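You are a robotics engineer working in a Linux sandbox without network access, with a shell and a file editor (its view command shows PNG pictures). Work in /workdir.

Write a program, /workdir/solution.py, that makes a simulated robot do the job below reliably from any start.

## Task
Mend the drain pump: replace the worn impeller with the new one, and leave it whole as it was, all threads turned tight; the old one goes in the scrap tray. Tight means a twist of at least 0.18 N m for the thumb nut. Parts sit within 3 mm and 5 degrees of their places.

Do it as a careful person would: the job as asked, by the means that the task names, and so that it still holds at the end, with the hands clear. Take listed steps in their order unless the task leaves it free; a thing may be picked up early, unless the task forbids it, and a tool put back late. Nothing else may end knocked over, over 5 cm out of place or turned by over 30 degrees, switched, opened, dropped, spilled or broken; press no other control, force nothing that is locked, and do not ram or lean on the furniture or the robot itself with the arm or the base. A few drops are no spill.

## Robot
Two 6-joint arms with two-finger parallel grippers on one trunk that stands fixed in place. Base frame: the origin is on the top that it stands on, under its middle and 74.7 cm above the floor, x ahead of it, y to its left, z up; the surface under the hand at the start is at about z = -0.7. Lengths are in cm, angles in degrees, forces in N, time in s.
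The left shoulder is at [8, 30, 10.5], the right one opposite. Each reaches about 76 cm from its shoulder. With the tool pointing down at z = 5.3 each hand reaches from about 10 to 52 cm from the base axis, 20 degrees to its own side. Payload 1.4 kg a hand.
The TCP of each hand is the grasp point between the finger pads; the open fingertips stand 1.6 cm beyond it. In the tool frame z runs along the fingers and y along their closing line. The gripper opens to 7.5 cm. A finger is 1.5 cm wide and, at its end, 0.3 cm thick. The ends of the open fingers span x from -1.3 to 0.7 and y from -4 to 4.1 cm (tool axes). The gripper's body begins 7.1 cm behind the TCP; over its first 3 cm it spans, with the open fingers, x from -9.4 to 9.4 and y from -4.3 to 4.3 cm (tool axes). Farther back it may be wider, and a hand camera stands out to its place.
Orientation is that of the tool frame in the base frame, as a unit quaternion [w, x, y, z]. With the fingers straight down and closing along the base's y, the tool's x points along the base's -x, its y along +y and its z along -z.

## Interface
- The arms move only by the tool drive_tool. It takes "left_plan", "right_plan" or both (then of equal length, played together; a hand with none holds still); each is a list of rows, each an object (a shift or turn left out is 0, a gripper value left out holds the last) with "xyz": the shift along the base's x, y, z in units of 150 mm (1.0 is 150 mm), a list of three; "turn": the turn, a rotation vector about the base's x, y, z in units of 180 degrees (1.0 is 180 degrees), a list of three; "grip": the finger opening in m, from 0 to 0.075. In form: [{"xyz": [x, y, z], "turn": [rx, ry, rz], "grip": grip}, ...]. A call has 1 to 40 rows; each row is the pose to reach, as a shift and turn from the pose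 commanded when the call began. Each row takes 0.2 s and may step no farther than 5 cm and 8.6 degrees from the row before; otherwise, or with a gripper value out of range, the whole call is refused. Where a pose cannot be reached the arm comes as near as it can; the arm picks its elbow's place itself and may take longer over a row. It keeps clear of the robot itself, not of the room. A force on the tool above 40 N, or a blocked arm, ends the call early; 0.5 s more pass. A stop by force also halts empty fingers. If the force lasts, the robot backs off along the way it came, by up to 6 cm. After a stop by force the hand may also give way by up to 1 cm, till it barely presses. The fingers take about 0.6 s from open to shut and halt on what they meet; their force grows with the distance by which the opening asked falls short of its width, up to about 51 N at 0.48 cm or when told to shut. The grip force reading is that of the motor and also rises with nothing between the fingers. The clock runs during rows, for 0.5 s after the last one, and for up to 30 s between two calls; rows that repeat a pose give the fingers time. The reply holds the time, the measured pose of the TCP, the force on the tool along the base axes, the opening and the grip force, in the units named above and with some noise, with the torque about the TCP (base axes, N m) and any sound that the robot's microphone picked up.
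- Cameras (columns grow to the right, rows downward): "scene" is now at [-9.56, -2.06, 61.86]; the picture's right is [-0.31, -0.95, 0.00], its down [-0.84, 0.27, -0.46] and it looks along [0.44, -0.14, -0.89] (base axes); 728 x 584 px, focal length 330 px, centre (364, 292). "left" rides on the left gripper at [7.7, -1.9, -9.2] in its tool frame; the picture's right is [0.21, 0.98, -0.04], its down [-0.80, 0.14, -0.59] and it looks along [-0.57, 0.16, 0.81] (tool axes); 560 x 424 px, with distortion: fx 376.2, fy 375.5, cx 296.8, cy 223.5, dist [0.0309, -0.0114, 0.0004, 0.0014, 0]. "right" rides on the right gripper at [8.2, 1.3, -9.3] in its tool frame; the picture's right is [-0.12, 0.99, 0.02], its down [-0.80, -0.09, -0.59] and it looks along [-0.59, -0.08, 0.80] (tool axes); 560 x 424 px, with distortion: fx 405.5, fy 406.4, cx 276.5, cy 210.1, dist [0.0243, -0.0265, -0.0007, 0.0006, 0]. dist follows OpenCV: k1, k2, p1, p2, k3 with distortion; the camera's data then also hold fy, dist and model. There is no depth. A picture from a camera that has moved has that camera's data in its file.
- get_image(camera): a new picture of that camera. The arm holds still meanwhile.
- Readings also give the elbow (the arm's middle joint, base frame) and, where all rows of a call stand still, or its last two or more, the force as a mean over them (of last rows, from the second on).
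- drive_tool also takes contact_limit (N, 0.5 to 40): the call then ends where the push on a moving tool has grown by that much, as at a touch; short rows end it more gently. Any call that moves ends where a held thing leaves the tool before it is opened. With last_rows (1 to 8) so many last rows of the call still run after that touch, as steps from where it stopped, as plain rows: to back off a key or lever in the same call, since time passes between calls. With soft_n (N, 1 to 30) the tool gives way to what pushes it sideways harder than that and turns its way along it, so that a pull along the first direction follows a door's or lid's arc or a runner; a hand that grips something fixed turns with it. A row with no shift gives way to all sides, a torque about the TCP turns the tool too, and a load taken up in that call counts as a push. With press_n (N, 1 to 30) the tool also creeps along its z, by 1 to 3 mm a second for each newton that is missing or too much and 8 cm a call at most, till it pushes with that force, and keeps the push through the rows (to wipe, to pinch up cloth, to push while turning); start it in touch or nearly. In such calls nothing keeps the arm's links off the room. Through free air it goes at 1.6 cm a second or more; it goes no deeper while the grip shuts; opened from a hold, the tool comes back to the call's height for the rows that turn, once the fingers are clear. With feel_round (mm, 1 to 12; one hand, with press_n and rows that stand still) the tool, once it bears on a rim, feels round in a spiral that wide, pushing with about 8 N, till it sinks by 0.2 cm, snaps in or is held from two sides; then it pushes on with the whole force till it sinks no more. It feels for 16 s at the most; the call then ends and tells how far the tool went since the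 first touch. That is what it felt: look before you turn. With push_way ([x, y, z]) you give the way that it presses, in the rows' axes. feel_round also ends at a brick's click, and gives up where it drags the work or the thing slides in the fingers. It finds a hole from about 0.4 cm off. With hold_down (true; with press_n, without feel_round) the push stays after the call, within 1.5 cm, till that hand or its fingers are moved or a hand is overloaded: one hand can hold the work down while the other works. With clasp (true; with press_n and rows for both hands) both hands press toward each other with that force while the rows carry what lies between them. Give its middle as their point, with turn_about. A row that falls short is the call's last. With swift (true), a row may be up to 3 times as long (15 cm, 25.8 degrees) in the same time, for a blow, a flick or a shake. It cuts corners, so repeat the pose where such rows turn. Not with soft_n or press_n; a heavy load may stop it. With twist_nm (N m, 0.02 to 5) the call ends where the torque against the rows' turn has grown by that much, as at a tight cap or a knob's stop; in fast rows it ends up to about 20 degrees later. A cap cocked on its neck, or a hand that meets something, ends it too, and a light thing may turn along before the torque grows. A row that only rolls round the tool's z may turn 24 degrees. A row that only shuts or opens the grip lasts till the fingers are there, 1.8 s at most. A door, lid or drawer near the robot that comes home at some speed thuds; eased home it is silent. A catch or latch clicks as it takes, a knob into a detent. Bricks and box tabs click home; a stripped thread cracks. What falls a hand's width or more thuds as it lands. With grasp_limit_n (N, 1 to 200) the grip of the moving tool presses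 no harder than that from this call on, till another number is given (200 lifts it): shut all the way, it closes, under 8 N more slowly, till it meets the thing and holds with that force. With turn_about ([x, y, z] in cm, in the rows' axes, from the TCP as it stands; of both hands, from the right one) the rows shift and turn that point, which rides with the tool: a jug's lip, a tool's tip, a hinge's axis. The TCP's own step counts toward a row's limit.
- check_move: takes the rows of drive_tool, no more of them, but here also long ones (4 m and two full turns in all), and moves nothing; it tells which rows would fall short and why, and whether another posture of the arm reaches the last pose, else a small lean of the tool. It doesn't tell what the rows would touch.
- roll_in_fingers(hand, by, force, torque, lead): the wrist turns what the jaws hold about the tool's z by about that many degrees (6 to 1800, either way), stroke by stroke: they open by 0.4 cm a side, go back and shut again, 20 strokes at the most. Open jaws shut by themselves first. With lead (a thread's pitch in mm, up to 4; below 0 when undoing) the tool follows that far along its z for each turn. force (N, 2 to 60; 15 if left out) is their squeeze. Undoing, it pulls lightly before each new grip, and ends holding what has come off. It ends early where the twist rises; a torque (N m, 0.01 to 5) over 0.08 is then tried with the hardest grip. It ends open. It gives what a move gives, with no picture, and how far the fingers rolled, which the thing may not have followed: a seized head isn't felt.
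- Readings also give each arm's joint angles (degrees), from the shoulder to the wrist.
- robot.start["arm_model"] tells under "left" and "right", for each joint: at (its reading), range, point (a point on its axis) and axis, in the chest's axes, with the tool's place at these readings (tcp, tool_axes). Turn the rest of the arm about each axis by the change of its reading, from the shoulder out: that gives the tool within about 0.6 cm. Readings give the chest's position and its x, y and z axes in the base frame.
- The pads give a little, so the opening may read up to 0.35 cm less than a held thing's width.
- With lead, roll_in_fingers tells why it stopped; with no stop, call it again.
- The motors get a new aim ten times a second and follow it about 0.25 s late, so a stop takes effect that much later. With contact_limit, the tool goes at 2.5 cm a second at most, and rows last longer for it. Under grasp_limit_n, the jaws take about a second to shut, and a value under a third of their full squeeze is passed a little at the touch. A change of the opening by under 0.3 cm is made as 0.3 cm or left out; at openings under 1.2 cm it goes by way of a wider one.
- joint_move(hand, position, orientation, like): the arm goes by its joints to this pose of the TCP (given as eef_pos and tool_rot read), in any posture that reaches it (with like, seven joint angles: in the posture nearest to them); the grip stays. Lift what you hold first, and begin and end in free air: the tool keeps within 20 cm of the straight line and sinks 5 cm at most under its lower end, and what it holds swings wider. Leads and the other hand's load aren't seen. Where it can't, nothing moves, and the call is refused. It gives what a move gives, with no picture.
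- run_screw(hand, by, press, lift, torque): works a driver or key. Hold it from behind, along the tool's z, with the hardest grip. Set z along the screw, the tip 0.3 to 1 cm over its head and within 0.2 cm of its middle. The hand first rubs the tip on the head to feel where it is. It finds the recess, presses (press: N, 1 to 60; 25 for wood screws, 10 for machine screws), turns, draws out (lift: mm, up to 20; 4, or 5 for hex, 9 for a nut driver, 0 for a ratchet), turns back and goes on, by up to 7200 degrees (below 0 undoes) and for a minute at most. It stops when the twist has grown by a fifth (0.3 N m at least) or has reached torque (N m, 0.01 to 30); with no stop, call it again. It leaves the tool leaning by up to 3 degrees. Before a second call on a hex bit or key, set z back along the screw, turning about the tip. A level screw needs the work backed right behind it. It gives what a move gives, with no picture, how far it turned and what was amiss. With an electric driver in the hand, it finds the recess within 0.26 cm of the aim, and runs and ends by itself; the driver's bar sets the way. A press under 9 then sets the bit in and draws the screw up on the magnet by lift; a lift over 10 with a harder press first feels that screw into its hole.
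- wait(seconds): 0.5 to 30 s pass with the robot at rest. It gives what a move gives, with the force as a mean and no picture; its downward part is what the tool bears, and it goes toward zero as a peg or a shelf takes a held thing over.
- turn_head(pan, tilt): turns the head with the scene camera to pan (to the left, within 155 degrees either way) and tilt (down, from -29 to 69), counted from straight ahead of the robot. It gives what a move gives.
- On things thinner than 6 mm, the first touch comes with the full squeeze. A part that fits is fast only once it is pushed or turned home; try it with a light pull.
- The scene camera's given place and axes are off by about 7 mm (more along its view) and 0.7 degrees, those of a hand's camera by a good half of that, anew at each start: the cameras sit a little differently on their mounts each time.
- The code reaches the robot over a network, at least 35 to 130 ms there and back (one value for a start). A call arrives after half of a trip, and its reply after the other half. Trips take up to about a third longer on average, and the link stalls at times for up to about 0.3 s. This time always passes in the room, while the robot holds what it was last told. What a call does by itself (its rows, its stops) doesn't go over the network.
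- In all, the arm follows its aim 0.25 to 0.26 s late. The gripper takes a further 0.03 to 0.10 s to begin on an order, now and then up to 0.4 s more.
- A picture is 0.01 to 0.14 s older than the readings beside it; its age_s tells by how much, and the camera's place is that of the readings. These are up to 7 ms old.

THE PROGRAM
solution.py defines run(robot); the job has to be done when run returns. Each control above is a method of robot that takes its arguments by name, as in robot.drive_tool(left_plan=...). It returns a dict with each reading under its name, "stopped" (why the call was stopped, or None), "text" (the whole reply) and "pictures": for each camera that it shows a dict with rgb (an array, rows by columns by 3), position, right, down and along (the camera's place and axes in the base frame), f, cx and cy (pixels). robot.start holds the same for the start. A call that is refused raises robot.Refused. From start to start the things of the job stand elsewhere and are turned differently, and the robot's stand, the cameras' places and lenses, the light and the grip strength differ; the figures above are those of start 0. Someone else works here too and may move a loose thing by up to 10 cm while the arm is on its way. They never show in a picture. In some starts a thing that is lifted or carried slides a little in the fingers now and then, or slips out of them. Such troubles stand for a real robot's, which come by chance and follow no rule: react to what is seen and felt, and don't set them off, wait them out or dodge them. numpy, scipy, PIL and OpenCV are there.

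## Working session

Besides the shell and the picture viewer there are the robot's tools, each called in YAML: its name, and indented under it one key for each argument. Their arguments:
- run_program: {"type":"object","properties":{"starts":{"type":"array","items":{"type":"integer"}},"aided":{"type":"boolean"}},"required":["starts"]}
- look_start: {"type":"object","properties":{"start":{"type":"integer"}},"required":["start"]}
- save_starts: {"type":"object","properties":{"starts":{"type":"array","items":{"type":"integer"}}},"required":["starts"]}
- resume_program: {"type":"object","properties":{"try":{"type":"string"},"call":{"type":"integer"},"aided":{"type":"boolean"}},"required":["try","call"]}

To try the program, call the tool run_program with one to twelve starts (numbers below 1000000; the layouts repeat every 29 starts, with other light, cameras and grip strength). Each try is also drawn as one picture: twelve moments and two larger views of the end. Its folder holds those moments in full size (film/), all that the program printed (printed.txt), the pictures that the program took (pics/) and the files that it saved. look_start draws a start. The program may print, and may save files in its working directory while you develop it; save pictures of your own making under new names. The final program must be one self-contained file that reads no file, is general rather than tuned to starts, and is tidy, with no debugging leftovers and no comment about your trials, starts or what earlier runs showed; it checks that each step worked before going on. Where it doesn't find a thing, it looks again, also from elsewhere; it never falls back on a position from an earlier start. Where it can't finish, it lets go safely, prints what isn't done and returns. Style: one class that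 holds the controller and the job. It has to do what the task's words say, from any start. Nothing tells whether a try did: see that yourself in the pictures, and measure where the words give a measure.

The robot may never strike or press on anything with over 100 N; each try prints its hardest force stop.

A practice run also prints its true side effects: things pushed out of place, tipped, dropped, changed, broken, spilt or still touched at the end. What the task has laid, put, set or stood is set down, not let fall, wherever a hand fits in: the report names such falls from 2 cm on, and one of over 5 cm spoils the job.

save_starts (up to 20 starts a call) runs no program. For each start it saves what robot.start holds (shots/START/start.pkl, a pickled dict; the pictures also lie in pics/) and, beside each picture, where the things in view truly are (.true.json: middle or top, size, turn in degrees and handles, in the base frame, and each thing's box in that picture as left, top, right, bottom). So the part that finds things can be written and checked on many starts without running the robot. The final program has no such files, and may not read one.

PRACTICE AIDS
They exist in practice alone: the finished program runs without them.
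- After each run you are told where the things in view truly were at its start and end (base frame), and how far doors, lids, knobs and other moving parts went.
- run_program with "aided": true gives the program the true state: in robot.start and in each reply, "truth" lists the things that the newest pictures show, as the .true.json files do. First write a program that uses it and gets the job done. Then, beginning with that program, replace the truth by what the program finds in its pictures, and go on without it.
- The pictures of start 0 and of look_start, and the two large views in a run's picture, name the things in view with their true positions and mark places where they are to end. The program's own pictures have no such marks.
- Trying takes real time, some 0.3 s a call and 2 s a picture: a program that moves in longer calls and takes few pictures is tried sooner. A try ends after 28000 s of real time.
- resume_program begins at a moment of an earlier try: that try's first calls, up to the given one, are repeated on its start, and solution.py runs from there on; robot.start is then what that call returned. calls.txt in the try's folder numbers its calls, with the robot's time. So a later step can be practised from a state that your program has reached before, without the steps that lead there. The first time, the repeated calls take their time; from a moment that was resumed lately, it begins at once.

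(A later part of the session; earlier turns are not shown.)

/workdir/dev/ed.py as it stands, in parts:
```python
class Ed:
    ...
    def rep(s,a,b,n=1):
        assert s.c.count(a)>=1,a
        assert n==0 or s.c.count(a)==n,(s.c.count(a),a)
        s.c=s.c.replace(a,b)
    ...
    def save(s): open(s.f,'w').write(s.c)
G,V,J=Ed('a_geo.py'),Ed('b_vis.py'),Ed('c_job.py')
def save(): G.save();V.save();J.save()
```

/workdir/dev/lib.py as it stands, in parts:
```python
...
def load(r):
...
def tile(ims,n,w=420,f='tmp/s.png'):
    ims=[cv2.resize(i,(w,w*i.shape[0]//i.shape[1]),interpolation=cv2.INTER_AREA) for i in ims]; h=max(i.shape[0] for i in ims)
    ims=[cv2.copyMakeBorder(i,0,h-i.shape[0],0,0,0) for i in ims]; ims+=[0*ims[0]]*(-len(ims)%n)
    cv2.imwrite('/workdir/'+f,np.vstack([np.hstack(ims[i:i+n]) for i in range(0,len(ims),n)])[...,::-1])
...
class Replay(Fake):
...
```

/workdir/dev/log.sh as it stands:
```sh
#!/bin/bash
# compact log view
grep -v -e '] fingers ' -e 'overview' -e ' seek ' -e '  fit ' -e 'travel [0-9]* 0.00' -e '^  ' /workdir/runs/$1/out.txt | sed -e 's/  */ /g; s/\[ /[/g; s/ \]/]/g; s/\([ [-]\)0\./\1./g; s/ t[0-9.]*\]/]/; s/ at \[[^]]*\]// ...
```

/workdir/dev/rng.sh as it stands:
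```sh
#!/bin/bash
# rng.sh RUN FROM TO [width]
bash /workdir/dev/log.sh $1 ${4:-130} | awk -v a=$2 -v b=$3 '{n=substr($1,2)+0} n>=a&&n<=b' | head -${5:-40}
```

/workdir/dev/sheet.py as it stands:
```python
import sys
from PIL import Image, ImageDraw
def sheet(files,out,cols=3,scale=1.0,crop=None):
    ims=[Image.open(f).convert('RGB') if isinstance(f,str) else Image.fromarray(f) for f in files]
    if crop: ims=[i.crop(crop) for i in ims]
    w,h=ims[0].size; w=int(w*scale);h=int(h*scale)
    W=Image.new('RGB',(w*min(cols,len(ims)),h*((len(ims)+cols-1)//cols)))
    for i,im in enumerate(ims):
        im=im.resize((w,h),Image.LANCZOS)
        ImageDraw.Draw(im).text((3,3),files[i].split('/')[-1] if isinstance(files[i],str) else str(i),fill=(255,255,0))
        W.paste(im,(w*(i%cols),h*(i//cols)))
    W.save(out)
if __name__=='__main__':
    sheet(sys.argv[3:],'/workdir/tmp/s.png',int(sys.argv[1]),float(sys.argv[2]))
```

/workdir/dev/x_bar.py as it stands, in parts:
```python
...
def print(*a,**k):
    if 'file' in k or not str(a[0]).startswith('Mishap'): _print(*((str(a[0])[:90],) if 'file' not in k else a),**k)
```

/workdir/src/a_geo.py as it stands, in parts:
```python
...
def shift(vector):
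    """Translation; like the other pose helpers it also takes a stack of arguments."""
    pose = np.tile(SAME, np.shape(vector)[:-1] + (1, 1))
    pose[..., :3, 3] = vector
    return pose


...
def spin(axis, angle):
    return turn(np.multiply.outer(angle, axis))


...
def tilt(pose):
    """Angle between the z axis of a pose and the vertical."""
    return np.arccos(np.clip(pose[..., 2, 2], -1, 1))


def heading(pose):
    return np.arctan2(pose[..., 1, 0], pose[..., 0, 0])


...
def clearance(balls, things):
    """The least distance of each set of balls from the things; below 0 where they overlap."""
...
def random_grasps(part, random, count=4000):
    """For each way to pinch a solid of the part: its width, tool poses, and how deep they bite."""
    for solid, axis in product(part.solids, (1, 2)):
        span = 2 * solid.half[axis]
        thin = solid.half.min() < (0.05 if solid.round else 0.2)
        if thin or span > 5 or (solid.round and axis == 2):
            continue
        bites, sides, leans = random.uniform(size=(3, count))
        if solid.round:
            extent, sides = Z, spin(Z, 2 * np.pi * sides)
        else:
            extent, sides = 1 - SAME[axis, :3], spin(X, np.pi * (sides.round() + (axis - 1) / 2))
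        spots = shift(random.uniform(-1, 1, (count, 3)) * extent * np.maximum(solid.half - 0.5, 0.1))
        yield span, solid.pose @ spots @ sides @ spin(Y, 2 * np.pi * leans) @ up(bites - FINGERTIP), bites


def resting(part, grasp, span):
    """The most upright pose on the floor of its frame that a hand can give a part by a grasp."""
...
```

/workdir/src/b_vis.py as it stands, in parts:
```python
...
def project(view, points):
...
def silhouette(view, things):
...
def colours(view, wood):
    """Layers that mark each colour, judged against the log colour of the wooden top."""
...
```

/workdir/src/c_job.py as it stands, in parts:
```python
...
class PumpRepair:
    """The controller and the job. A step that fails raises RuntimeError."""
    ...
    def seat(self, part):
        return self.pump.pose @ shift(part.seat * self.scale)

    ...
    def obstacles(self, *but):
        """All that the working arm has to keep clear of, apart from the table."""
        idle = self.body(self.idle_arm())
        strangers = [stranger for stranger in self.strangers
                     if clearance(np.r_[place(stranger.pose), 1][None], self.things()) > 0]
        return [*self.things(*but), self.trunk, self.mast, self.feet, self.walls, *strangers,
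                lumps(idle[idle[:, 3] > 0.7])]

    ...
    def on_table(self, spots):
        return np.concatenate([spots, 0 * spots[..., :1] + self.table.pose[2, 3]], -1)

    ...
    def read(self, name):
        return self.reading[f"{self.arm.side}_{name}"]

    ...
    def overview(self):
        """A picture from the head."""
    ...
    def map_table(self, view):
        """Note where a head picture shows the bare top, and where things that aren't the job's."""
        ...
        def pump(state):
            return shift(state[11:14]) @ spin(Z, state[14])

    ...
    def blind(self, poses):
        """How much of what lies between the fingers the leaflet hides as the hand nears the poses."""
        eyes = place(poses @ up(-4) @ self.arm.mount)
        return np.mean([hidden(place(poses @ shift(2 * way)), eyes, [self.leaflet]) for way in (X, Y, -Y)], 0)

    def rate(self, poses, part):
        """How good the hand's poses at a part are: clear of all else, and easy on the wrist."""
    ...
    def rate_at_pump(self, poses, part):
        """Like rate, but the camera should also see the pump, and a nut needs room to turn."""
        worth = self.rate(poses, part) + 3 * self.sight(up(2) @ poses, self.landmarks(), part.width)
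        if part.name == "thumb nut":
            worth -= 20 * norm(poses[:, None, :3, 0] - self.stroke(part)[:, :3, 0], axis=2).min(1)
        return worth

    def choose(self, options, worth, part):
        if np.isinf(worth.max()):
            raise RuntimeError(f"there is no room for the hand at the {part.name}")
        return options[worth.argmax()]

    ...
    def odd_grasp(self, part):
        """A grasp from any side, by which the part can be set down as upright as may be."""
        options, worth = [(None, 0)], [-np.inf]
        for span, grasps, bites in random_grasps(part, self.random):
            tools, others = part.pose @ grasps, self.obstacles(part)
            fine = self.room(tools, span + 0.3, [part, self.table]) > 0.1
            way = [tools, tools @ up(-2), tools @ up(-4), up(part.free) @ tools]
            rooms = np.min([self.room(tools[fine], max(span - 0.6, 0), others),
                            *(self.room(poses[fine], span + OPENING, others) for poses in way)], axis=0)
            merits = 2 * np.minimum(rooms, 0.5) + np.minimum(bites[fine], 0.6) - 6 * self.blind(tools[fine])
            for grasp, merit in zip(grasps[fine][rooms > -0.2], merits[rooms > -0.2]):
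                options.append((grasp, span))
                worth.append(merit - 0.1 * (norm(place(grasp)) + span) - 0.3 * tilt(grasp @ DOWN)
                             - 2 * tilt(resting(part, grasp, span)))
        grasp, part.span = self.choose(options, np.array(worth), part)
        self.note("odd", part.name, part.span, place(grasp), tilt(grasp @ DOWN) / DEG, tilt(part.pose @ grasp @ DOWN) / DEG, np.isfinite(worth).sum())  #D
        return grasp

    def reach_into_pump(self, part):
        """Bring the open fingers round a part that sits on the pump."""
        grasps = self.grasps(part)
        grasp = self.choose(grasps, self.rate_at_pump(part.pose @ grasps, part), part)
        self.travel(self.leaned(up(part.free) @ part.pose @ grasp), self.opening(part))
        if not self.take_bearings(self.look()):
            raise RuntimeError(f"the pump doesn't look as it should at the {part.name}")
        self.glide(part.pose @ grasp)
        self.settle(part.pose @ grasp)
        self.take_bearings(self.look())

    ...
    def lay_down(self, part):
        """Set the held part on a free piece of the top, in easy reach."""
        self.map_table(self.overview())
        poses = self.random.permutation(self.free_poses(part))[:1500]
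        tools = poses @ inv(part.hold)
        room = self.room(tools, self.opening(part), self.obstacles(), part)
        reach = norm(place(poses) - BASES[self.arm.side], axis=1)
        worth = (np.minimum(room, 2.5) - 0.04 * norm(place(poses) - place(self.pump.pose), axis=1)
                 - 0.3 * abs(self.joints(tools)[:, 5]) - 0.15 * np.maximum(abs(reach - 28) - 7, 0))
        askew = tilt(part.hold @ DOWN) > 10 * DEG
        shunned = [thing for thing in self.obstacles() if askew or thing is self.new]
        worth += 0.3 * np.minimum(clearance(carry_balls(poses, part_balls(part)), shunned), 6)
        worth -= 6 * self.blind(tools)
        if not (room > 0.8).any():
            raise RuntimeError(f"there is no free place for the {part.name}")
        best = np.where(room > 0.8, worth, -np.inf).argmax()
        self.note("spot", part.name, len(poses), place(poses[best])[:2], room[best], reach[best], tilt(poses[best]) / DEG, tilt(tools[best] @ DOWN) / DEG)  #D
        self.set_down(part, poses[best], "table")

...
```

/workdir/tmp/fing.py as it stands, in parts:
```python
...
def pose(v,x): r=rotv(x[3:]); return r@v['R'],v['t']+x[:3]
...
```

```bash
cd /workdir && cat src/b_vis.py; cat dev/x_bar.py; cat dev/lib.py; cat tmp/n10.py; cat dev/mis.sh
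```

```text
# ---------------------------------------------------------------- pictures

def camera_pose(picture):
    left, _, right = np.linalg.svd(np.c_[picture["right"], picture["down"], picture["along"]])
    pose = shift(picture["position"])
    pose[:3, :3] = left @ right
    return pose


def make_view(picture, pose):
    """A picture with its camera; mask marks the pixels that the robot covers."""
    image = cv2.GaussianBlur(np.asarray(picture["rgb"], np.float32), (0, 0), 0.6)
    return Record(image=image, pose=pose, mask=np.zeros(image.shape[:2], np.uint8),
                  focal=np.array([picture["f"], picture.get("fy", picture["f"])], float),
                  centre=np.array([picture["cx"], picture["cy"]], float),
                  lens=np.array(picture.get("dist", np.zeros(5)), float))


def project(view, points):
    local = carry(inv(view.pose), points)
    x, y = np.clip(np.moveaxis(local[..., :2] / np.maximum(local[..., 2:], 0.1), -1, 0), -20, 20)
    k1, k2, p1, p2, _ = view.lens
    square = np.minimum(x * x + y * y, 1.5)
    gain = 1 + k1 * square + k2 * square ** 2 + 2 * (p1 * y + p2 * x)
    return np.stack([x * gain + p2 * square, y * gain + p1 * square], -1) * view.focal + view.centre


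def unproject(view, pixel, height):
    """The point at this height that a pixel shows."""
    flat = np.array([[(pixel - view.centre) / view.focal]], float)
    ray = view.pose[:3, :3] @ np.r_[cv2.undistortPoints(flat, np.eye(3), view.lens).ravel(), 1]
    return place(view.pose) + ray * (height - view.pose[2, 3]) / min(ray[2], -0.05)


def pixels_per_cm(view, point):
    return view.focal[0] / max(carry(inv(view.pose), [point])[0, 2], 1)


def lookup(layer, pixels, outside=0):
    """The values of a picture-sized layer at the pixels."""
    column, row = np.moveaxis(np.rint(pixels).astype(int), -1, 0)
    inside = (column > 2) & (row > 2) & (column < layer.shape[1] - 3) & (row < layer.shape[0] - 3)
    return np.where(inside, layer[row * inside, column * inside], outside)


def support(views, points):
    """How much the clues of each view speak for a thing at the points."""
    return np.array([lookup(view.clues, project(view, points)) for view in views])


def fill_hull(layer, pixels):
    cv2.fillConvexPoly(layer, cv2.convexHull(np.rint(pixels * 8).astype(np.int32)), 1, shift=3)


def grown(layer, pixels):
    return cv2.dilate(layer.astype(np.uint8), np.ones((2 * int(pixels) + 1,) * 2, np.uint8))


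def silhouette(view, things):
    layer = np.zeros_like(view.mask)
    for thing in things:
        for solid in thing.solids:
            points = carry(thing.pose, corners(solid))
            depth = carry(inv(view.pose), points)[:, 2:] - 1
            ahead = depth[:, 0] > 0
            share = depth[ahead, None] / (depth[ahead, None] - depth[~ahead])
            cut = points[ahead, None] + share * (points[~ahead] - points[ahead, None])
            if ahead.any():
                fill_hull(layer, project(view, np.vstack([points[ahead], *cut])))
    return layer


def visible_edges(view, things, others=()):
    """Rows (point, direction) along those edges of the things that the view shows."""
    eye, rows = place(view.pose), []
    step = (6 if len(things) > 1 else 3.5) / pixels_per_cm(view, place(things[0].pose))
    for thing in things:
        for solid in thing.solids:
            frame = thing.pose @ solid.pose
            rows.append(carry_edges(frame, edge_points(solid, carry(inv(frame), [eye])[0], step)))
    rows = np.vstack(rows)
    rows = rows[lookup(view.mask, project(view, rows[:, :3]), 1) == 0]
    return rows[~hidden(rows[:, :3], eye, [*things, *others])]


def nearest_edges(image, pixels, normals, reach, dark_inside):
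    """How far along each normal the picture has an edge, and a weight for its strength."""
    steps = np.arange(-int(4 * reach) - 2, int(4 * reach) + 3) / 2
    lines = pixels[:, None] + steps[:, None] * normals[:, None]
    across = (normals[:, ::-1] * (1, -1))[:, None]
    profile = np.mean([cv2.remap(image, np.float32(lines + k * across), None, cv2.INTER_LINEAR,
                                 borderMode=cv2.BORDER_REPLICATE) for k in (-1.2, 0, 1.2)], axis=0)
    change = profile[:, 2:] - profile[:, :-2]
    slope = norm(change, axis=2)
    before, here, after, steps = slope[:, :-2], slope[:, 1:-1], slope[:, 2:], steps[2:-2]
    peak = (here >= after) & (here > before) & (here > 4)
    if dark_inside:
        behind = np.pad(profile.max(2), ((0, 0), (3, 0)), "edge")[:, :len(steps)]
        peak &= (change.sum(2)[:, 1:-1] > 0) & (behind < 70)
    best = (peak * np.sqrt(here) * np.exp(-0.5 * (steps / reach) ** 2)).argmax(1)
    before, here, after, peak = (v[np.arange(len(best)), best] for v in (before, here, after, peak))
    between = 0.25 * (before - after) / np.minimum(before - 2 * here + after, -1e-6)
    return peak * (steps[best] + between), peak * np.minimum(here / 15, 1)


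def edge_misfit(view, edges, frame, state, reach, dark_inside):
    """Rows (slopes by the state, offset, weight) of the model's edges against the picture's."""
    motion = shift(state[:3]) @ turn(state[3:])
    points = carry(motion, edges[:, :3])
    pixels = project(view, carry(frame, points))
    flow = np.stack([project(view, carry(frame, points + 0.01 * axis)) - pixels for axis in (X, Y, Z)], 1)
    tangents = np.einsum("nk,nkp->np", edges[:, 3:] @ motion[:3, :3].T, flow)
    normals = tangents[:, ::-1] * (-1, 1) / (norm(tangents, axis=1)[:, None] + 1e-12)
    offset, weight = nearest_edges(view.image, pixels, normals, reach, dark_inside)
    pull = np.einsum("nkp,np->nk", flow, normals) / 0.01
    return np.c_[pull, np.cross(points - state[:3], pull), offset, weight]


def leeway(length, degrees):
    """A spread for align that is the same along and about all axes."""
    return np.repeat((length, degrees * DEG), 3)


def align(sights, frame, spread, reach, guess=np.zeros(6), dark_inside=False):
    """The motion that lays model edges on the pictures' edges, and the share that match.

    sights are pairs of a view and the edges that it shows, given in frame; spread is the size
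    to be expected of the shift along and the turn about frame's axes; reach is how many
    pixels off the edges may lie at first.
    """
    sights = [(view, edges) for view, edges in sights if len(edges) >= 12]
    if not sights:
        return SAME, 0.0
    state, stiffness = np.array(guess, float), np.diag(1 / np.square(spread))
    for width in [*np.geomspace(reach, 1.5, 2 + int(2.2 * np.log(reach / 1.5))), 1.5]:
        rows = np.vstack([edge_misfit(*sight, frame, state, width, dark_inside) for sight in sights])
        slopes, offset, weight, change = rows[:, :6], rows[:, 6], rows[:, 7], np.zeros(6)
        for tolerance in np.array([0.8, 0.8, 0.4, 0.4, 0.4]) * width:
            trust = slopes.T * weight / (1 + ((slopes @ change - offset) / tolerance) ** 2)
            trust /= width ** 2
            change = np.linalg.solve(trust @ slopes + stiffness, trust @ offset - stiffness @ state)
        state += change
    match = np.mean(weight * np.exp(-0.5 * (slopes @ change - offset) ** 2))
    return frame @ shift(state[:3]) @ turn(state[3:]) @ inv(frame), match


def finger_edges(gap):
    """Rows (point, direction) along the outline of both fingers, in the tool frame."""
    rows = np.vstack([along(a, b, 0.3 if norm(a - b) > 1 else 0.13)
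                      for a, b in zip(FINGER, FINGER[1:])]) + (0, gap / 2, 0, 0, 0, 0)
    return np.vstack([rows, rows * (1, -1, 1, -1, 1, -1)])


def colours(view, wood):
    """Layers that mark each colour, judged against the log colour of the wooden top."""
    red, green, blue = np.moveaxis(np.log(view.image + 8) - wood, -1, 0)
    cool, light, sallow = blue - red, (red + green) / 2, blue - green < -0.45
    halfway = max(0.11, 0.45 * (wood[0] - wood[2]))
    grey = (cool > halfway) & (view.image[..., 2] < 1.5 * view.image[..., 0])
    return {"blue": (cool > 0.8) & (view.image[..., 2] > 1.5 * view.image[..., 0] + 12),
            "bluish": cool > 0.8,
            "red": green - red < -0.6,
            "yellow": sallow & (light > -0.9),
            "white": grey & (blue > -0.35),
            "grey": grey & (light > -1.5),
            "brown": (light < -0.45) & (abs(green - red + 0.34) < 0.26) & (cool < 0.05) & ~sallow,
            "wood": (abs(cool) < halfway) & (abs(green - red) < 0.1) & (abs(light) < 0.5)}


def patches(layer):
    """The connected patches of a layer, as (area, centre, layer of the patch)."""
    closed = cv2.morphologyEx(layer.astype(np.uint8), cv2.MORPH_CLOSE, np.ones((3, 3), np.uint8))
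    count, labels, stats, centres = cv2.connectedComponentsWithStats(closed)
    for label in sorted(range(1, count), key=lambda k: -stats[k, cv2.CC_STAT_AREA])[:40]:
        yield stats[label, cv2.CC_STAT_AREA], centres[label], labels == label


def find_leaflet(view, height):
    """Pose and size at which the leaflet's border parts paper best from what is behind it."""
    paper = cv2.morphologyEx(np.log(view.image[..., 2] + 8), cv2.MORPH_CLOSE, np.ones((7, 7)))
    paper = np.where(view.mask, np.nan, cv2.GaussianBlur(paper, (0, 0), 1))
    sheet = SHAPES["leaflet"][0]
    rim = np.array([point for k in np.linspace(-0.85, 0.85, 6) for sign in SIGNS
                    for point in ((k, 0, sign), (sign, 0, k))])

    def contrast(states, width):
        poses = shift(np.c_[states[:, :2], 0 * states[:, 0] + height]) @ spin(Z, states[:, 2])
        poses[:, :3, :3] *= states[:, 3, None, None]
        inner, outer = (lookup(paper, project(view, carry(poses @ sheet.pose, points)), np.nan)
                        for points in (rim * sheet.half + k * np.trunc(rim) for k in (-width, width)))
        return np.nan_to_num(np.clip((inner - outer) / 0.25, -1, 1), nan=0.3).mean(1)

    states = np.array(list(product(range(20, 56, 2), range(-50, 51, 3),
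                                   np.arange(-165, -14, 6) * DEG, [1.0])))
    random = np.random.default_rng(0)
    for width in (3, 2.2, 1.6, 1.2, 0.9, 0.7, 0.5, 0.4):
        best = states[np.argsort(-contrast(states, width))[:30]]
        states = np.repeat(best, 60, 0) + random.normal(size=(1800, 4)) * width * (0.4, 0.4, 0.02, 0.015)
    x, y, yaw, scale = np.median(best, axis=0)
    return shift((x, y, height)) @ spin(Z, yaw), scale


def find_rim(view, frame):
    """The extent of the bench along frame's x and y: the strongest straight edges round it."""
    grid = np.stack(np.meshgrid(np.arange(-90, 91), np.arange(-90, 91), 0), -1)[:, :, 0]
    pixels = project(view, carry(frame, grid))
    tones = np.where(view.mask[..., None], np.nan, np.log(view.image + 8))
    plan = np.stack([lookup(tones[..., channel], pixels, np.nan) for channel in range(3)], -1)

    def edge(lines, span, stretch):
        rows, lines = np.arange(*span) + 90, lines[:, stretch[0] + 90:stretch[1] + 90]
        change = np.nan_to_num(np.clip(lines[rows + 1] - lines[rows - 1], -0.2, 0.2))
        return rows[norm(change.mean(1), axis=1).argmax()] - 90

    ys = [edge(plan, span, (-55, 55)) for span in ((-40, -10), (36, 60))]
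    return [edge(plan.swapaxes(0, 1), span, ys) for span in ((-88, -56), (56, 88))], ys




# practice only: let the held part slip at random moments
import sys as _sys
SLIP_P=0.07; SLIP_MAX=2; SLIP_ONLY=['clamp bar']; SLIP_SEED=7
_drive=PumpRepair.drive; _S=Record(n=0,rng=None,parts=[])
def _d(self,poses,gap=None,**o):
    caller=_sys._getframe(1).f_code.co_name; c2=_sys._getframe(2).f_code.co_name
    if self.held and _S.n<SLIP_MAX and (self.new.where not in _S.parts) and (caller=='travel' or (caller=='rise' and c2=='take')) and (not SLIP_ONLY or self.held.name in SLIP_ONLY):
        if _S.rng is None: _S.rng=np.random.default_rng(SLIP_SEED+int(abs(self.pump.pose[0,3])*1e5))
        hit=np.flatnonzero(_S.rng.random(len(poses))<SLIP_P*(0.4 if caller=='rise' else 1))
        if len(hit):
            _S.n+=1; _S.parts.append(self.new.where); _drive(self,poses[:hit[0]+1],gap,**o); part,self.held=self.held,None
            self.note('FORCED',part.name,caller,carry(inv(self.pump.pose),[place(self.tool()@part.hold)])[0])
            k=hit[0]+1; _drive(self,[*poses[k:k+1],*poses[k-1:][:2][-1:]],self.read('finger_gap')+.5)
            self.held=part; return _drive(self,[self.aim()]*2,0)
    return _drive(self,poses,gap,**o)
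PumpRepair.drive=_d
_print=print
def print(*a,**k):
    if 'file' in k or not str(a[0]).startswith('Mishap'): _print(*((str(a[0])[:90],) if 'file' not in k else a),**k)
import sys,json,glob,pickle,time
sys.path.insert(0,'/workdir/dev')
from sheet import sheet
exec(''.join(open(f).read() for f in sorted(glob.glob('/workdir/src/*.py'))))
np.set_printoptions(precision=2,suppress=True,linewidth=200)
def shot(s):
    d=pickle.load(open(f'/workdir/shots/{s}/start.pkl','rb')); T=json.load(open(glob.glob(f'/workdir/shots/{s}/pics/*scene.true.json')[0]))
    T=T if isinstance(T,list) else T['things']
    return d,{t['name']:t for t in T}
def yawof(p): return np.arctan2(p[1,0],p[0,0])/DEG
def overlay(view,things,others=(),k=2,col=(0,255,0),im=None,gamma=.8):
    if im is None: im=cv2.resize((255*(view.image/255)**gamma).astype(np.uint8),None,fx=k,fy=k,interpolation=cv2.INTER_CUBIC)
    for u in project(view,visible_edges(view,things,others)[:,:3]): cv2.circle(im,tuple(np.round((u+.5)*k-.5).astype(int).tolist()),1 if k>1 else 0,col,-1)
    return im
class Fake:
    class Refused(Exception): pass
    def __init__(s,d): s.start=d
    def get_image(s,camera): return {'pictures':s.start['pictures']}
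PumpRepair.note=PumpRepair.trace=lambda *a:None
def job(s):
    d,T=shot(s); return PumpRepair(Fake(d)),T
def load(r):
    L=pickle.load(open(f'/workdir/runs/{r}/log.pkl','rb')); last=None; tr=L['truth']; L['read']={}; L['tru']={}
    files=[f for f in sorted(glob.glob(f'/workdir/runs/{r}/pics/*.png'),key=lambda f:int(f.split('/')[-1].split('_')[0])) if '/000_' not in f]; L['file']={}
    for n,(c,k,rep) in enumerate(L['rec'],1):
        if 'left_eef_pos' in rep: last=rep
        if rep.get('truth'): tr=rep['truth']
        if c=='get_image' and files: L['file'][n]=files.pop(0)
        L['read'][n]=last; L['tru'][n]=tr
    return L
def rpose(rep,side):
    p=shift(rep[side+'_eef_pos']); p[:3,:3]=Rotation.from_quat(np.roll(rep[side+'_tool_rot'],-1)).as_matrix(); return p
def centre(name,scale):
    p=np.vstack([corners(s) for s in sized(name,scale)]); return (p.min(0)+p.max(0))/2
def tview(L,t):
    p=dict(L['rec'][t['call']-1][2]['pictures'][t['cam']]); p['rgb']=cv2.imread(L['file'][t['call']])[...,::-1]
    v=make_view(p,t['pose']); v.camera=t['cam']
    if t['cam']!='scene': v.mask=PumpRepair.finger_mask(None,v,t['tool'],t['gap'])
    mk=lambda l:[Record(name=n,pose=p,solids=sized(n,1 if n in('scrap tray','base plate') else t['scale'])) for n,p in l]
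    return v,mk(t['things']),mk(t['others'])

def true_scale(L):
    S={}
    for n in L['tru']:
        for t in L['tru'][n]: S.setdefault(t['name'],t.get('size'))
    a=np.array([S['clamp bar'][0],S['pump housing'][1]]); b=np.array([13,9.89])
    return (((a-.05)/b).max()+((a+.05)/b).min())/2
def crop(L,t,half=70,k=4,ov=True):
    v,th,ot=tview(L,t); im=overlay(v,th,ot,k=k) if ov else cv2.resize((255*(v.image/255)**.8).astype(np.uint8),None,fx=k,fy=k,interpolation=cv2.INTER_CUBIC)
    c=project(v,carry(th[0].pose,[centre(th[0].name,t['scale'])]))[0]
    im=cv2.copyMakeBorder(im,half*k,half*k,half*k,half*k,0); x,y=np.clip(c*k,0,np.array(im.shape[1::-1])-2*half*k).astype(int)
    im=im[y:y+2*half*k,x:x+2*half*k].copy(); cv2.putText(im,f"{t['call']} {t['match']:.2f}",(5,20),0,.6,(255,255,0),2); return im
def tile(ims,n,w=420,f='tmp/s.png'):
    ims=[cv2.resize(i,(w,w*i.shape[0]//i.shape[1]),interpolation=cv2.INTER_AREA) for i in ims]; h=max(i.shape[0] for i in ims)
    ims=[cv2.copyMakeBorder(i,0,h-i.shape[0],0,0,0) for i in ims]; ims+=[0*ims[0]]*(-len(ims)%n)
    cv2.imwrite('/workdir/'+f,np.vstack([np.hstack(ims[i:i+n]) for i in range(0,len(ims),n)])[...,::-1])
_cmp=lambda *a:''
import traceback as _tb
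class Stop(Exception): pass
class Replay(Fake):
    def __init__(s,run,until):
        s.L=load(run); s.n=0; s.until=until; s.start=s.L.get('start') or shot(int(run.split('start')[1]))[0]
    def nxt(s,c):
        if s.n>=s.until: raise Stop
        s.n+=1; c0,k,r=s.L['rec'][s.n-1]; assert c==c0,(s.n,c,c0); r=dict(r)
        if c=='get_image': r['pictures']={a:dict(p,rgb=cv2.imread(s.L['file'][s.n])[...,::-1]) for a,p in r['pictures'].items()}
        return r
    def get_image(s,**k): return s.nxt('get_image')
    def __getattr__(s,c): return lambda **k:s.nxt(c)
def replay(run,until):
    j=PumpRepair(Replay(run,until))
    try: j.run()
    except Stop: pass
    return j
def drops(pat='024_*'):
    for f in sorted(glob.glob(f'/workdir/runs/{pat}/drops.pkl')):
        r=f.split('/')[-2]; L=load(r)
        for d in pickle.load(open(f,'rb')):
            j=PumpRepair(Fake(L['start'])); j.set_scale(L['scale']); j.table.pose=up(L['pump'][2,3]-PLATE); j.bare=L['bare']; j.wood=d['wood']; j.walls=d['walls']; j.rim=d['rim']; j.strangers=d['strangers']
            for a,b in zip(j.arms,L['arms']): a.errors,a.anchor,a.mount=b.errors,b.anchor,b.mount
            j.arm=j.arms[d['arm']=='right']
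            al=[j.leaflet,j.tray,j.pump,j.plate,*j.parts]
            for n,p,s in d['things']:
                t=[t for t in al if t.name==n and t.pose is None][0]; t.pose,t.solids=p,s
            for t in j.parts:
                if t.pose is None or t.pose[2,3]<3: t.where='table'
            part=[t for t in al if t.name==d['name']][0]; part.last_seen=d['last']; part.where='fallen'; views=[]
            for c,cam,pose,m in d['views']:
                p=dict(L['rec'][c-1][2]['pictures'][cam]); p['rgb']=cv2.imread(L['file'][c])[...,::-1]; v=make_view(p,pose); v.camera=cam; v.call=c; v.reading=L['read'][c]
                v.mask=np.unpackbits(m).reshape(v.mask.shape); views.append(v)
            j.reading=L['read'][c]; j.arm.command=j.read_pose(j.arm)
            yield r,j,part,views,d['truth'][0]
def searches(pat):
    for f in sorted(glob.glob(f'/workdir/runs/{pat}/searches.pkl')):
        r=f.split('/')[-2]; L=load(r)
        for d in pickle.load(open(f,'rb')):
            if not d['views']: continue
            j=PumpRepair.__new__(PumpRepair); vars(j).update(d['state']); part=d['thing']; views=[]
            for t in (j.pump,*j.parts): t.solids=sized(t.name,j.scale)
            for c,cam,pose,m in d['views']:
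                p=dict(L['rec'][c-1][2]['pictures'][cam]); p['rgb']=cv2.imread(L['file'][c])[...,::-1]; v=make_view(p,pose); v.camera=cam; v.call=c; v.reading=L['read'][c]
                v.mask=np.unpackbits(m).reshape(v.mask.shape); views.append(v)
            tw=[carry(t.pose,[centre(t.name,j.scale)])[0] for t in j.things() if t.name==part.name]; T=None
            for n in range(d['call']+1,max(L['tru'])):
                c=[t for t in L['tru'][n] if part.name in t['name'] and 'centre' in t and all(norm(x-t['centre'])>1.5 for x in tw)]
                if c and L['rec'][n-1][0]=='get_image': T=c[0]; break
            yield f"{r[:3]}/{r[9:]}@{d['call']}",j,part,views,T
exec(open('dev/lib.py').read())
for f in sorted(glob.glob('tmp/st_*.pkl')):
    r=f[7:-4]; j=PumpRepair.__new__(PumpRepair); vars(j).update(pickle.load(open(f,'rb'))); j.robot=Replay(r,9999); L=j.robot.L; j.strangers=[]
    for n in sorted(L['file']):
        if 'scene' in L['file'][n] and n<140: j.reading=L['read'][n] or L['start']; j.robot.n=n-1; j.map_table(j.overview())
    T={}
    for n in L['tru']:
        for t in L['tru'][n]: T.setdefault(t['name'],t.get('centre'))
    S=[s for s in j.obstacles() if any(s is x for x in j.strangers)]
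    c=lambda k:'-' if k not in T else '%.1f'%min(9,clearance(np.r_[T[k][:2],j.table.pose[2,3]+2,0][None],S) if S else 9)
    print(r[9:],len(S),c('trim sleeve'),c('dust filter'),end=' | ')
#!/bin/bash
# mishap digest of a run
for d in /workdir/runs/$1_start${2:-*}; do r=$(basename $d); echo "## $r"; bash /workdir/dev/log.sh $r 200 | grep -e FORCED -e MISHAP -e '] found ' | sed -e "s/\['.*//; s/the //g; s/thumb //; s/shaft //; s/clamp //; s/ impeller//; s/ yaw [^ ]*//; s/MISHAP //; s/stopped in row.*limit at/FORCE/; s/(readings.*//" | grep -v 'slipped out' | uniq -c | sed -e 's/^ *1 //; s/^ *//' | tr '\n' ';' | cut -c1-${3:-700}; echo; done
```

```bash
cd /workdir && ls runs | sed 's/_.*//' | sort | uniq -c | tail -25; for r in runs/0{19,2,3,4}*; do f=$r/printed.txt; [ -f $f ] && grep -H "slipped" $f | head -3; done | grep -v "02[469]_\|030_\|031_\|036_\|037_\|041_" | cut -c1-120
```

```text
      3 017
     12 018
      6 019
      1 020
     12 021
     12 022
     12 023
     12 024
     12 025
     12 026
     12 027
     12 028
     12 029
     12 030
     12 031
     12 032
      1 033
     12 034
     12 035
      8 036
     10 037
     12 038
     12 039
     12 040
     12 041
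runs/019_start29/printed.txt:    raise RuntimeError(f"the {part.name} slipped out of the fingers")
runs/019_start29/printed.txt:RuntimeError: the clamp bar slipped out of the fingers
runs/019_start3/printed.txt:    raise RuntimeError(f"the {part.name} slipped out of the fingers")
runs/019_start3/printed.txt:RuntimeError: the housing slipped out of the fingers
runs/021_start8/printed.txt:Mishap: the housing slipped out of the fingers.
runs/022_start18/printed.txt:Mishap: the clamp bar slipped out of the fingers.
runs/022_start6/printed.txt:Mishap: the clamp bar slipped out of the fingers.
runs/023_start23/printed.txt:Mishap: the clamp bar slipped out of the fingers.
runs/025_start23/printed.txt:Mishap: the shaft clip slipped out of the fingers.
runs/025_start23/printed.txt:Mishap: the thumb nut slipped out of the fingers.
runs/028_start116/printed.txt:Mishap: the clamp bar slipped out of the fingers.
runs/028_start122/printed.txt:Mishap: the clamp bar slipped out of the fingers.
runs/032_start212/printed.txt:Mishap: the thumb nut slipped out of the fingers.
runs/034_start222/printed.txt:Mishap: the clamp bar slipped out of the fingers.
runs/035_start254/printed.txt:Mishap: the thumb nut slipped out of the fingers.
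runs/035_start254/printed.txt:Mishap: the thumb nut slipped out of the fingers.
runs/035_start254/printed.txt:Mishap: the thumb nut slipped out of the fingers.
runs/038_start256/printed.txt:Mishap: the thumb nut slipped out of the fingers.
runs/038_start257/printed.txt:Mishap: the clamp bar slipped out of the fingers.
runs/038_start260/printed.txt:Mishap: the clamp bar slipped out of the fingers.
runs/038_start266/printed.txt:Mishap: the clamp bar slipped out of the fingers.
runs/040_start118233/printed.txt:Mishap: the new impeller slipped out of the fingers.
runs/040_start904655/printed.txt:Mishap: the clamp bar slipped out of the fingers.
```

```bash
cd /workdir && cat dev/ed.py; cat tmp/pv.py; cat runs/040_start904655/printed.txt; ls runs/040_start904655; python tmp/pv.py 040_start904655 list 0 1000 | tr '\n' ' ' | cut -c1-2500
```

```text
class Ed:
    def __init__(s,f): s.f='/workdir/src/'+f; s.c=open(s.f).read()
    def rep(s,a,b,n=1):
        assert s.c.count(a)>=1,a
        assert n==0 or s.c.count(a)==n,(s.c.count(a),a)
        s.c=s.c.replace(a,b)
    def cut(s,a,b,new):
        i=s.c.index(a); j=s.c.index(b,i+1) if b else len(s.c); s.c=s.c[:i]+new+s.c[j:]
    def fn(s,name,new):
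        import re
        m=re.search(r'^( *)def '+name+r'\(',s.c,re.M); ind=m.group(1)
        e=re.compile(r'^ {0,%d}[^ \n]'%len(ind),re.M).search(s.c,s.c.index('\n',m.end()))
        j=e.start() if e else len(s.c); tail=s.c[m.start():j]; tail=tail[len(tail.rstrip('\n')):]
        s.c=s.c[:m.start()]+(new.strip('\n')+tail if new else '')+s.c[j:]
    def save(s): open(s.f,'w').write(s.c)
G,V,J=Ed('a_geo.py'),Ed('b_vis.py'),Ed('c_job.py')
def save(): G.save();V.save();J.save()
exec(open('/workdir/dev/lib.py').read())
r=sys.argv[1]
calls=[l.split() for l in open(f'runs/{r}/calls.txt') if 'get_image' in l]
files=[f for f in sorted(glob.glob(f'runs/{r}/pics/*.png'),key=lambda f:int(f.split('/')[-1].split('_')[0])) if '/000_' not in f]
if sys.argv[2]=='list':
    print(' '.join(f"{i}:{c[1].split('.')[0]}{f[-9]}" for i,(c,f) in enumerate(zip(calls,files)) if float(sys.argv[3])<float(c[1])<float(sys.argv[4])))
else:
    ims=[]
    for i in map(int,sys.argv[2:]):
        im=cv2.imread(files[i])[...,::-1].copy(); cv2.putText(im,f'{i} {calls[i][1]}',(5,30),0,1,(255,0,255),2); ims.append(im); print(files[i])
    tile(ims,4,380)
Mishap: the clamp bar slipped out of the fingers.
The pump is mended.
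calls.txt
film
film.png
pics
printed.txt
solution.py
0:0s 1:4r 2:7r 3:12r 4:16r 5:22r 6:30r 7:34r 8:36s 9:36s 10:38r 11:40r 12:132r 13:132s 14:138r 15:145r 16:146s 17:149r 18:150r 19:237r 20:237s 21:244r 22:251r 23:251s 24:256r 25:257r 26:262r 27:262s 28:269s 29:269r 30:276s 31:276r 32:282s 33:282r 34:286s 35:286r 36:292s 37:292r 38:295s 39:295r 40:319r 41:321r 42:327r 43:327s 44:330r 45:336r 46:337s 47:343r 48:344r 49:349r 50:349s 51:352r 52:360r 53:361s 54:363r 55:365r 56:369r 57:369s 58:372r 59:380r 60:380s 61:383r 62:385r 63:388r 64:392r 65:393r 66:401r 67:401s 68:406r 69:409r 70:413r 71:418r 72:421r 73:436r 74:437s 75:440r 76:442r 77:446r 78:448r 79:452r 80:469r 81:469s 82:471r 83:474r 84:479r 85:482r 86:487r 87:498r 88:499s 89:504r 90:507r 91:512r 92:517r 93:520r 94:535r 95:536s 96:539r 97:542r 98:545r 99:549r 100:551r 101:554r 102:653r 103:653s 104:658r 105:661r 106:664r 107:667r 108:671r 109:675r 110:784r 
```

```bash
cd /workdir && python - <<'E'
exec(open('dev/lib.py').read())
r='040_start904655'
files=[f for f in sorted(glob.glob(f'runs/{r}/pics/*.png'),key=lambda f:int(f.split('/')[-1].split('_')[0])) if '/000_' not in f]
tile([cv2.imread(files[i])[...,::-1][120:500,130:620].copy() for i in (27,28,30,46)],2,620)
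E
```

```text
(no output)
```

View /workdir/tmp/s.png

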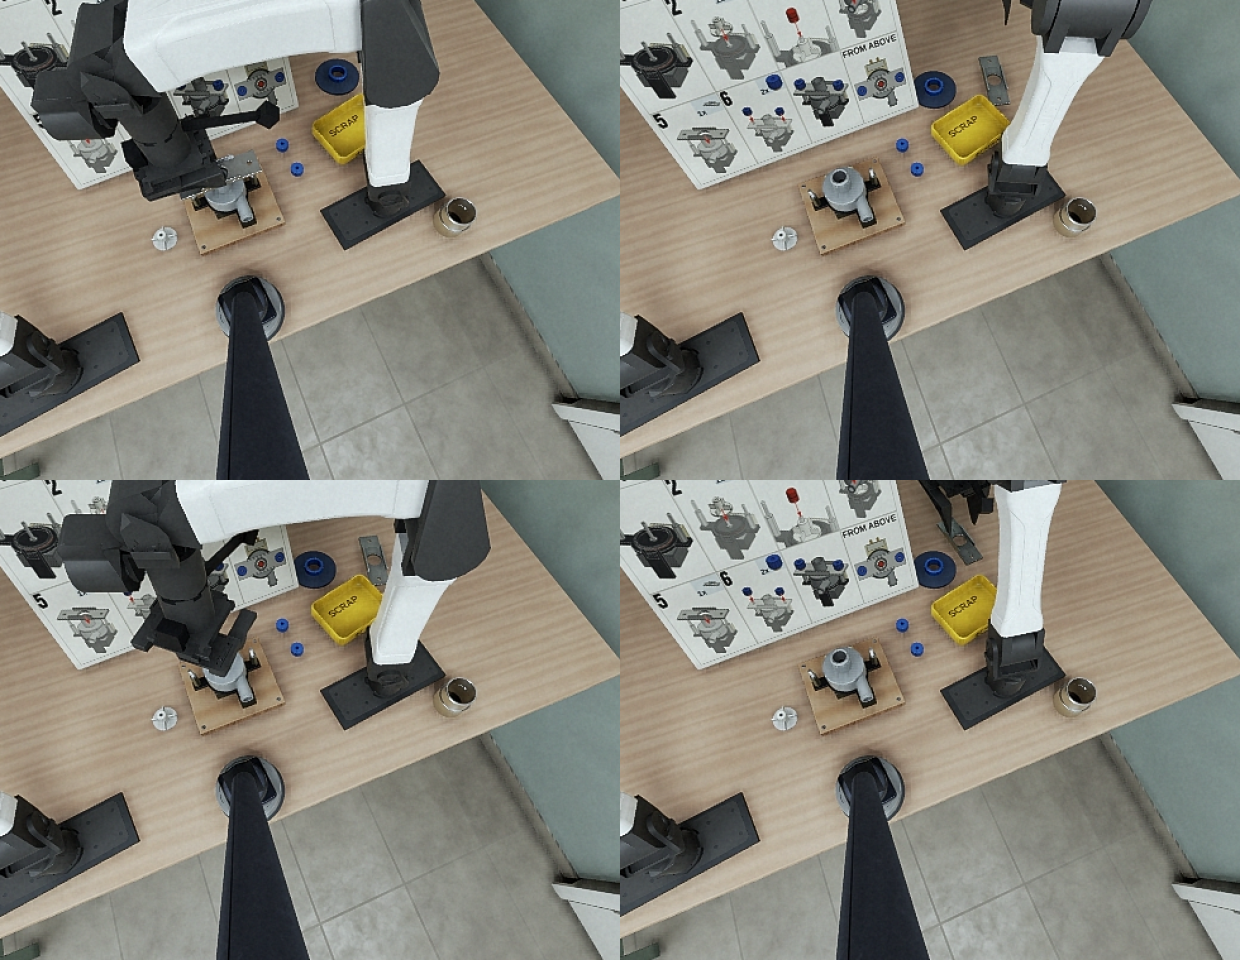

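```bash
cd /workdir && cp -r src src_041 && python - <<'E'
exec(open('dev/ed.py').read())
G.rep("""        thin = solid.half.min() < (0.05 if solid.round else 0.2)
        if thin or span > 5""","""        narrow = np.delete(solid.half, axis).min() < (0.05 if solid.round else 0.2)
        if narrow or span > 5""")
J.rep("""                             - 2 * tilt(resting(part, grasp, span)))""","""                             - 2 * tilt(resting(part, grasp, span)) - (span < 0.4))""")
J.rep("""        grasps = self.grasps(part)
        later = self.rate_at_pump(self.seat(part) @ grasps, part) if part.fold == 1 else 0
        for attempt""","""        grasps = self.grasps(part)
        later = self.rate_at_pump(self.seat(part) @ grasps, part) if part.fold == 1 else 0
        for attempt""")
J.rep("""        worth -= 6 * self.blind(tools)
        if not (room""","""        worth -= 6 * self.blind(tools)
        if part.fold == 1:
            upright = shift(self.on_table(poses[:, :2, 3])) @ spin(Z, heading(poses))
            worth -= 4 * np.isinf(self.rate(upright @ self.pump_grasp(part), part))
        if not (room""")
J.rep("""    def reach_into_pump(self, part):
        \"\"\"Bring the open fingers round a part that sits on the pump.\"\"\"
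        grasps = self.grasps(part)
        grasp = self.choose(grasps, self.rate_at_pump(part.pose @ grasps, part), part)
""","""    def pump_grasp(self, part):
        \"\"\"The grasp that suits a part best at its seat.\"\"\"
        grasps = self.grasps(part)
        return self.choose(grasps, self.rate_at_pump(self.seat(part) @ grasps, part), part)

    def reach_into_pump(self, part):
        \"\"\"Bring the open fingers round a part that sits on the pump.\"\"\"
        grasp = self.pump_grasp(part)
""")
save()
E
bash dev/rng.sh 041_start260 0 99999 150 400 | grep -n -e FORCED -e ' odd ' -e ' spot ' -e MISHAP -e ' found ' | head -24 | cut -c1-170
```

```text
19:[56] spot thumb nut 1500 [24. -19.] 2.43 21.10 .00 3.75
27:[109] spot thumb nut 1500 [18. 6.5] 2.93 38.42 .00 1.98
33:[128] spot clamp bar 1500 [21. -46.] 3.68 21.93 .00 .31
34:[129] FORCED clamp bar travel [.17 . 13.23]
35:[131] MISHAP the clamp bar slipped out of the fingers ['lay_down', 'set_down', 'travel', '_d', 'drive'] [16.4 -7.03 16.9]
38:[144] spot clamp bar 1500 [22.5 -46.] 2.73 22.98 .00 .38
44:[162] spot housing 1500 [3. -11.5] 2.00 18.74 .00 .21
52:[182] spot shaft clip 1500 [25.5 2.] 2.19 37.47 .00 .49
109:[293] FORCED clamp bar travel [30.7 10.18 13.17]
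111:[295] MISHAP the clamp bar slipped out of the fingers ['mount', 'travel', '_d', 'drive'] [29.38 -32.85 17.02]
119:[311] found clamp bar fallen err [.04 -.24 .4] yaw 128.8/129.0 tilt 14.6/15
120:[311] odd clamp bar 3.97 [.36 . 1.08] 5.82 9.14 218
124:[321] spot clamp bar 1500 [22.5 -46.] 2.62 22.98 2.78 2.93
128:[331] odd clamp bar 3.97 [.01 . 1.5] 3.02 2.73 48
132:[341] spot clamp bar 1500 [21. -46.] 3.57 21.93 .00 2.64
136:[352] odd clamp bar 3.97 [.85 . 1.56] 6.94 6.73 30
140:[362] spot clamp bar 1500 [21. -46.] 3.57 21.93 .00 7.02
144:[372] odd clamp bar 3.97 [.29 . 1.65] 5.53 5.71 26
148:[383] spot clamp bar 1500 [21. -46.] 3.57 21.93 .00 5.38
152:[393] odd clamp bar 3.97 [.05 . 1.63] 2.51 3.08 35
156:[403] spot clamp bar 1500 [21. -46.] 3.57 21.93 .00 2.56
160:[413] odd clamp bar 3.97 [-.44 . 1.49] .16 .69 44
164:[423] spot clamp bar 1500 [21. -46.] 3.56 21.93 .00 .71
168:[433] odd clamp bar 3.97 [-.77 . 1.52] 6.05 5.67 48
```

```bash
cd /workdir && export OMP_NUM_THREADS=1 && cat > tmp/n11.py <<'E'
exec(open('dev/lib.py').read())
ims=[]
for f in sorted(glob.glob('tmp/st_*.pkl')):
    r=f[7:-4]; j=PumpRepair.__new__(PumpRepair); vars(j).update(pickle.load(open(f,'rb'))); j.robot=Replay(r,9999); L=j.robot.L; j.strangers=[]
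    T={}
    for n in L['tru']:
        for t in L['tru'][n]: T.setdefault(t['name'],t)
    if 'trim sleeve' not in T: continue
    best=None
    for n in sorted(L['file']):
        if 'scene' in L['file'][n] and n<140:
            j.reading=L['read'][n] or L['start']; j.robot.n=n-1; v=j.overview(); j.map_table(v)
            c=project(v,[T['trim sleeve']['centre']])[0].astype(int)
            m=np.pad(v.mask,50,constant_values=1)[max(c[1],0):c[1]+100,max(c[0],0):c[0]+100]
            if m.shape==(100,100) and (best is None or m[25:75,25:75].mean()<best[0]): best=(m[25:75,25:75].mean(),v,c,j.colours(v)['wood'])
    if best is None: continue
    _,v,c,w=best
    S=[s for s in j.obstacles() if any(s is x for x in j.strangers)]
    cl=min(9,clearance(np.r_[T['trim sleeve']['centre'][:2],j.table.pose[2,3]+2,0][None],S) if S else 9)
    a=v.image.astype(np.uint8); b=np.stack([255*cv2.medianBlur(w.astype(np.uint8),5),255*silhouette(v,S),255*v.mask],-1).astype(np.uint8)
    im=np.hstack([np.pad(x,((50,50),(50,50),(0,0)))[c[1]:c[1]+100,c[0]:c[0]+100] for x in (a,b)]).copy()
    cv2.putText(im,f'{r[9:]} {cl:.1f}',(2,12),0,.4,(0,0,255),1); ims.append(im)
print(T['trim sleeve'])
tile(ims,5,280)
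E
python tmp/n11.py
```

```text
{'name': 'trim sleeve', 'centre': [12.9, -41.5, 2.9], 'size': [5.6, 5.6, 5.8], 'yaw': -81.0, 'tilt': 0, 'foot_top_z': [0.0, 5.8]}
```

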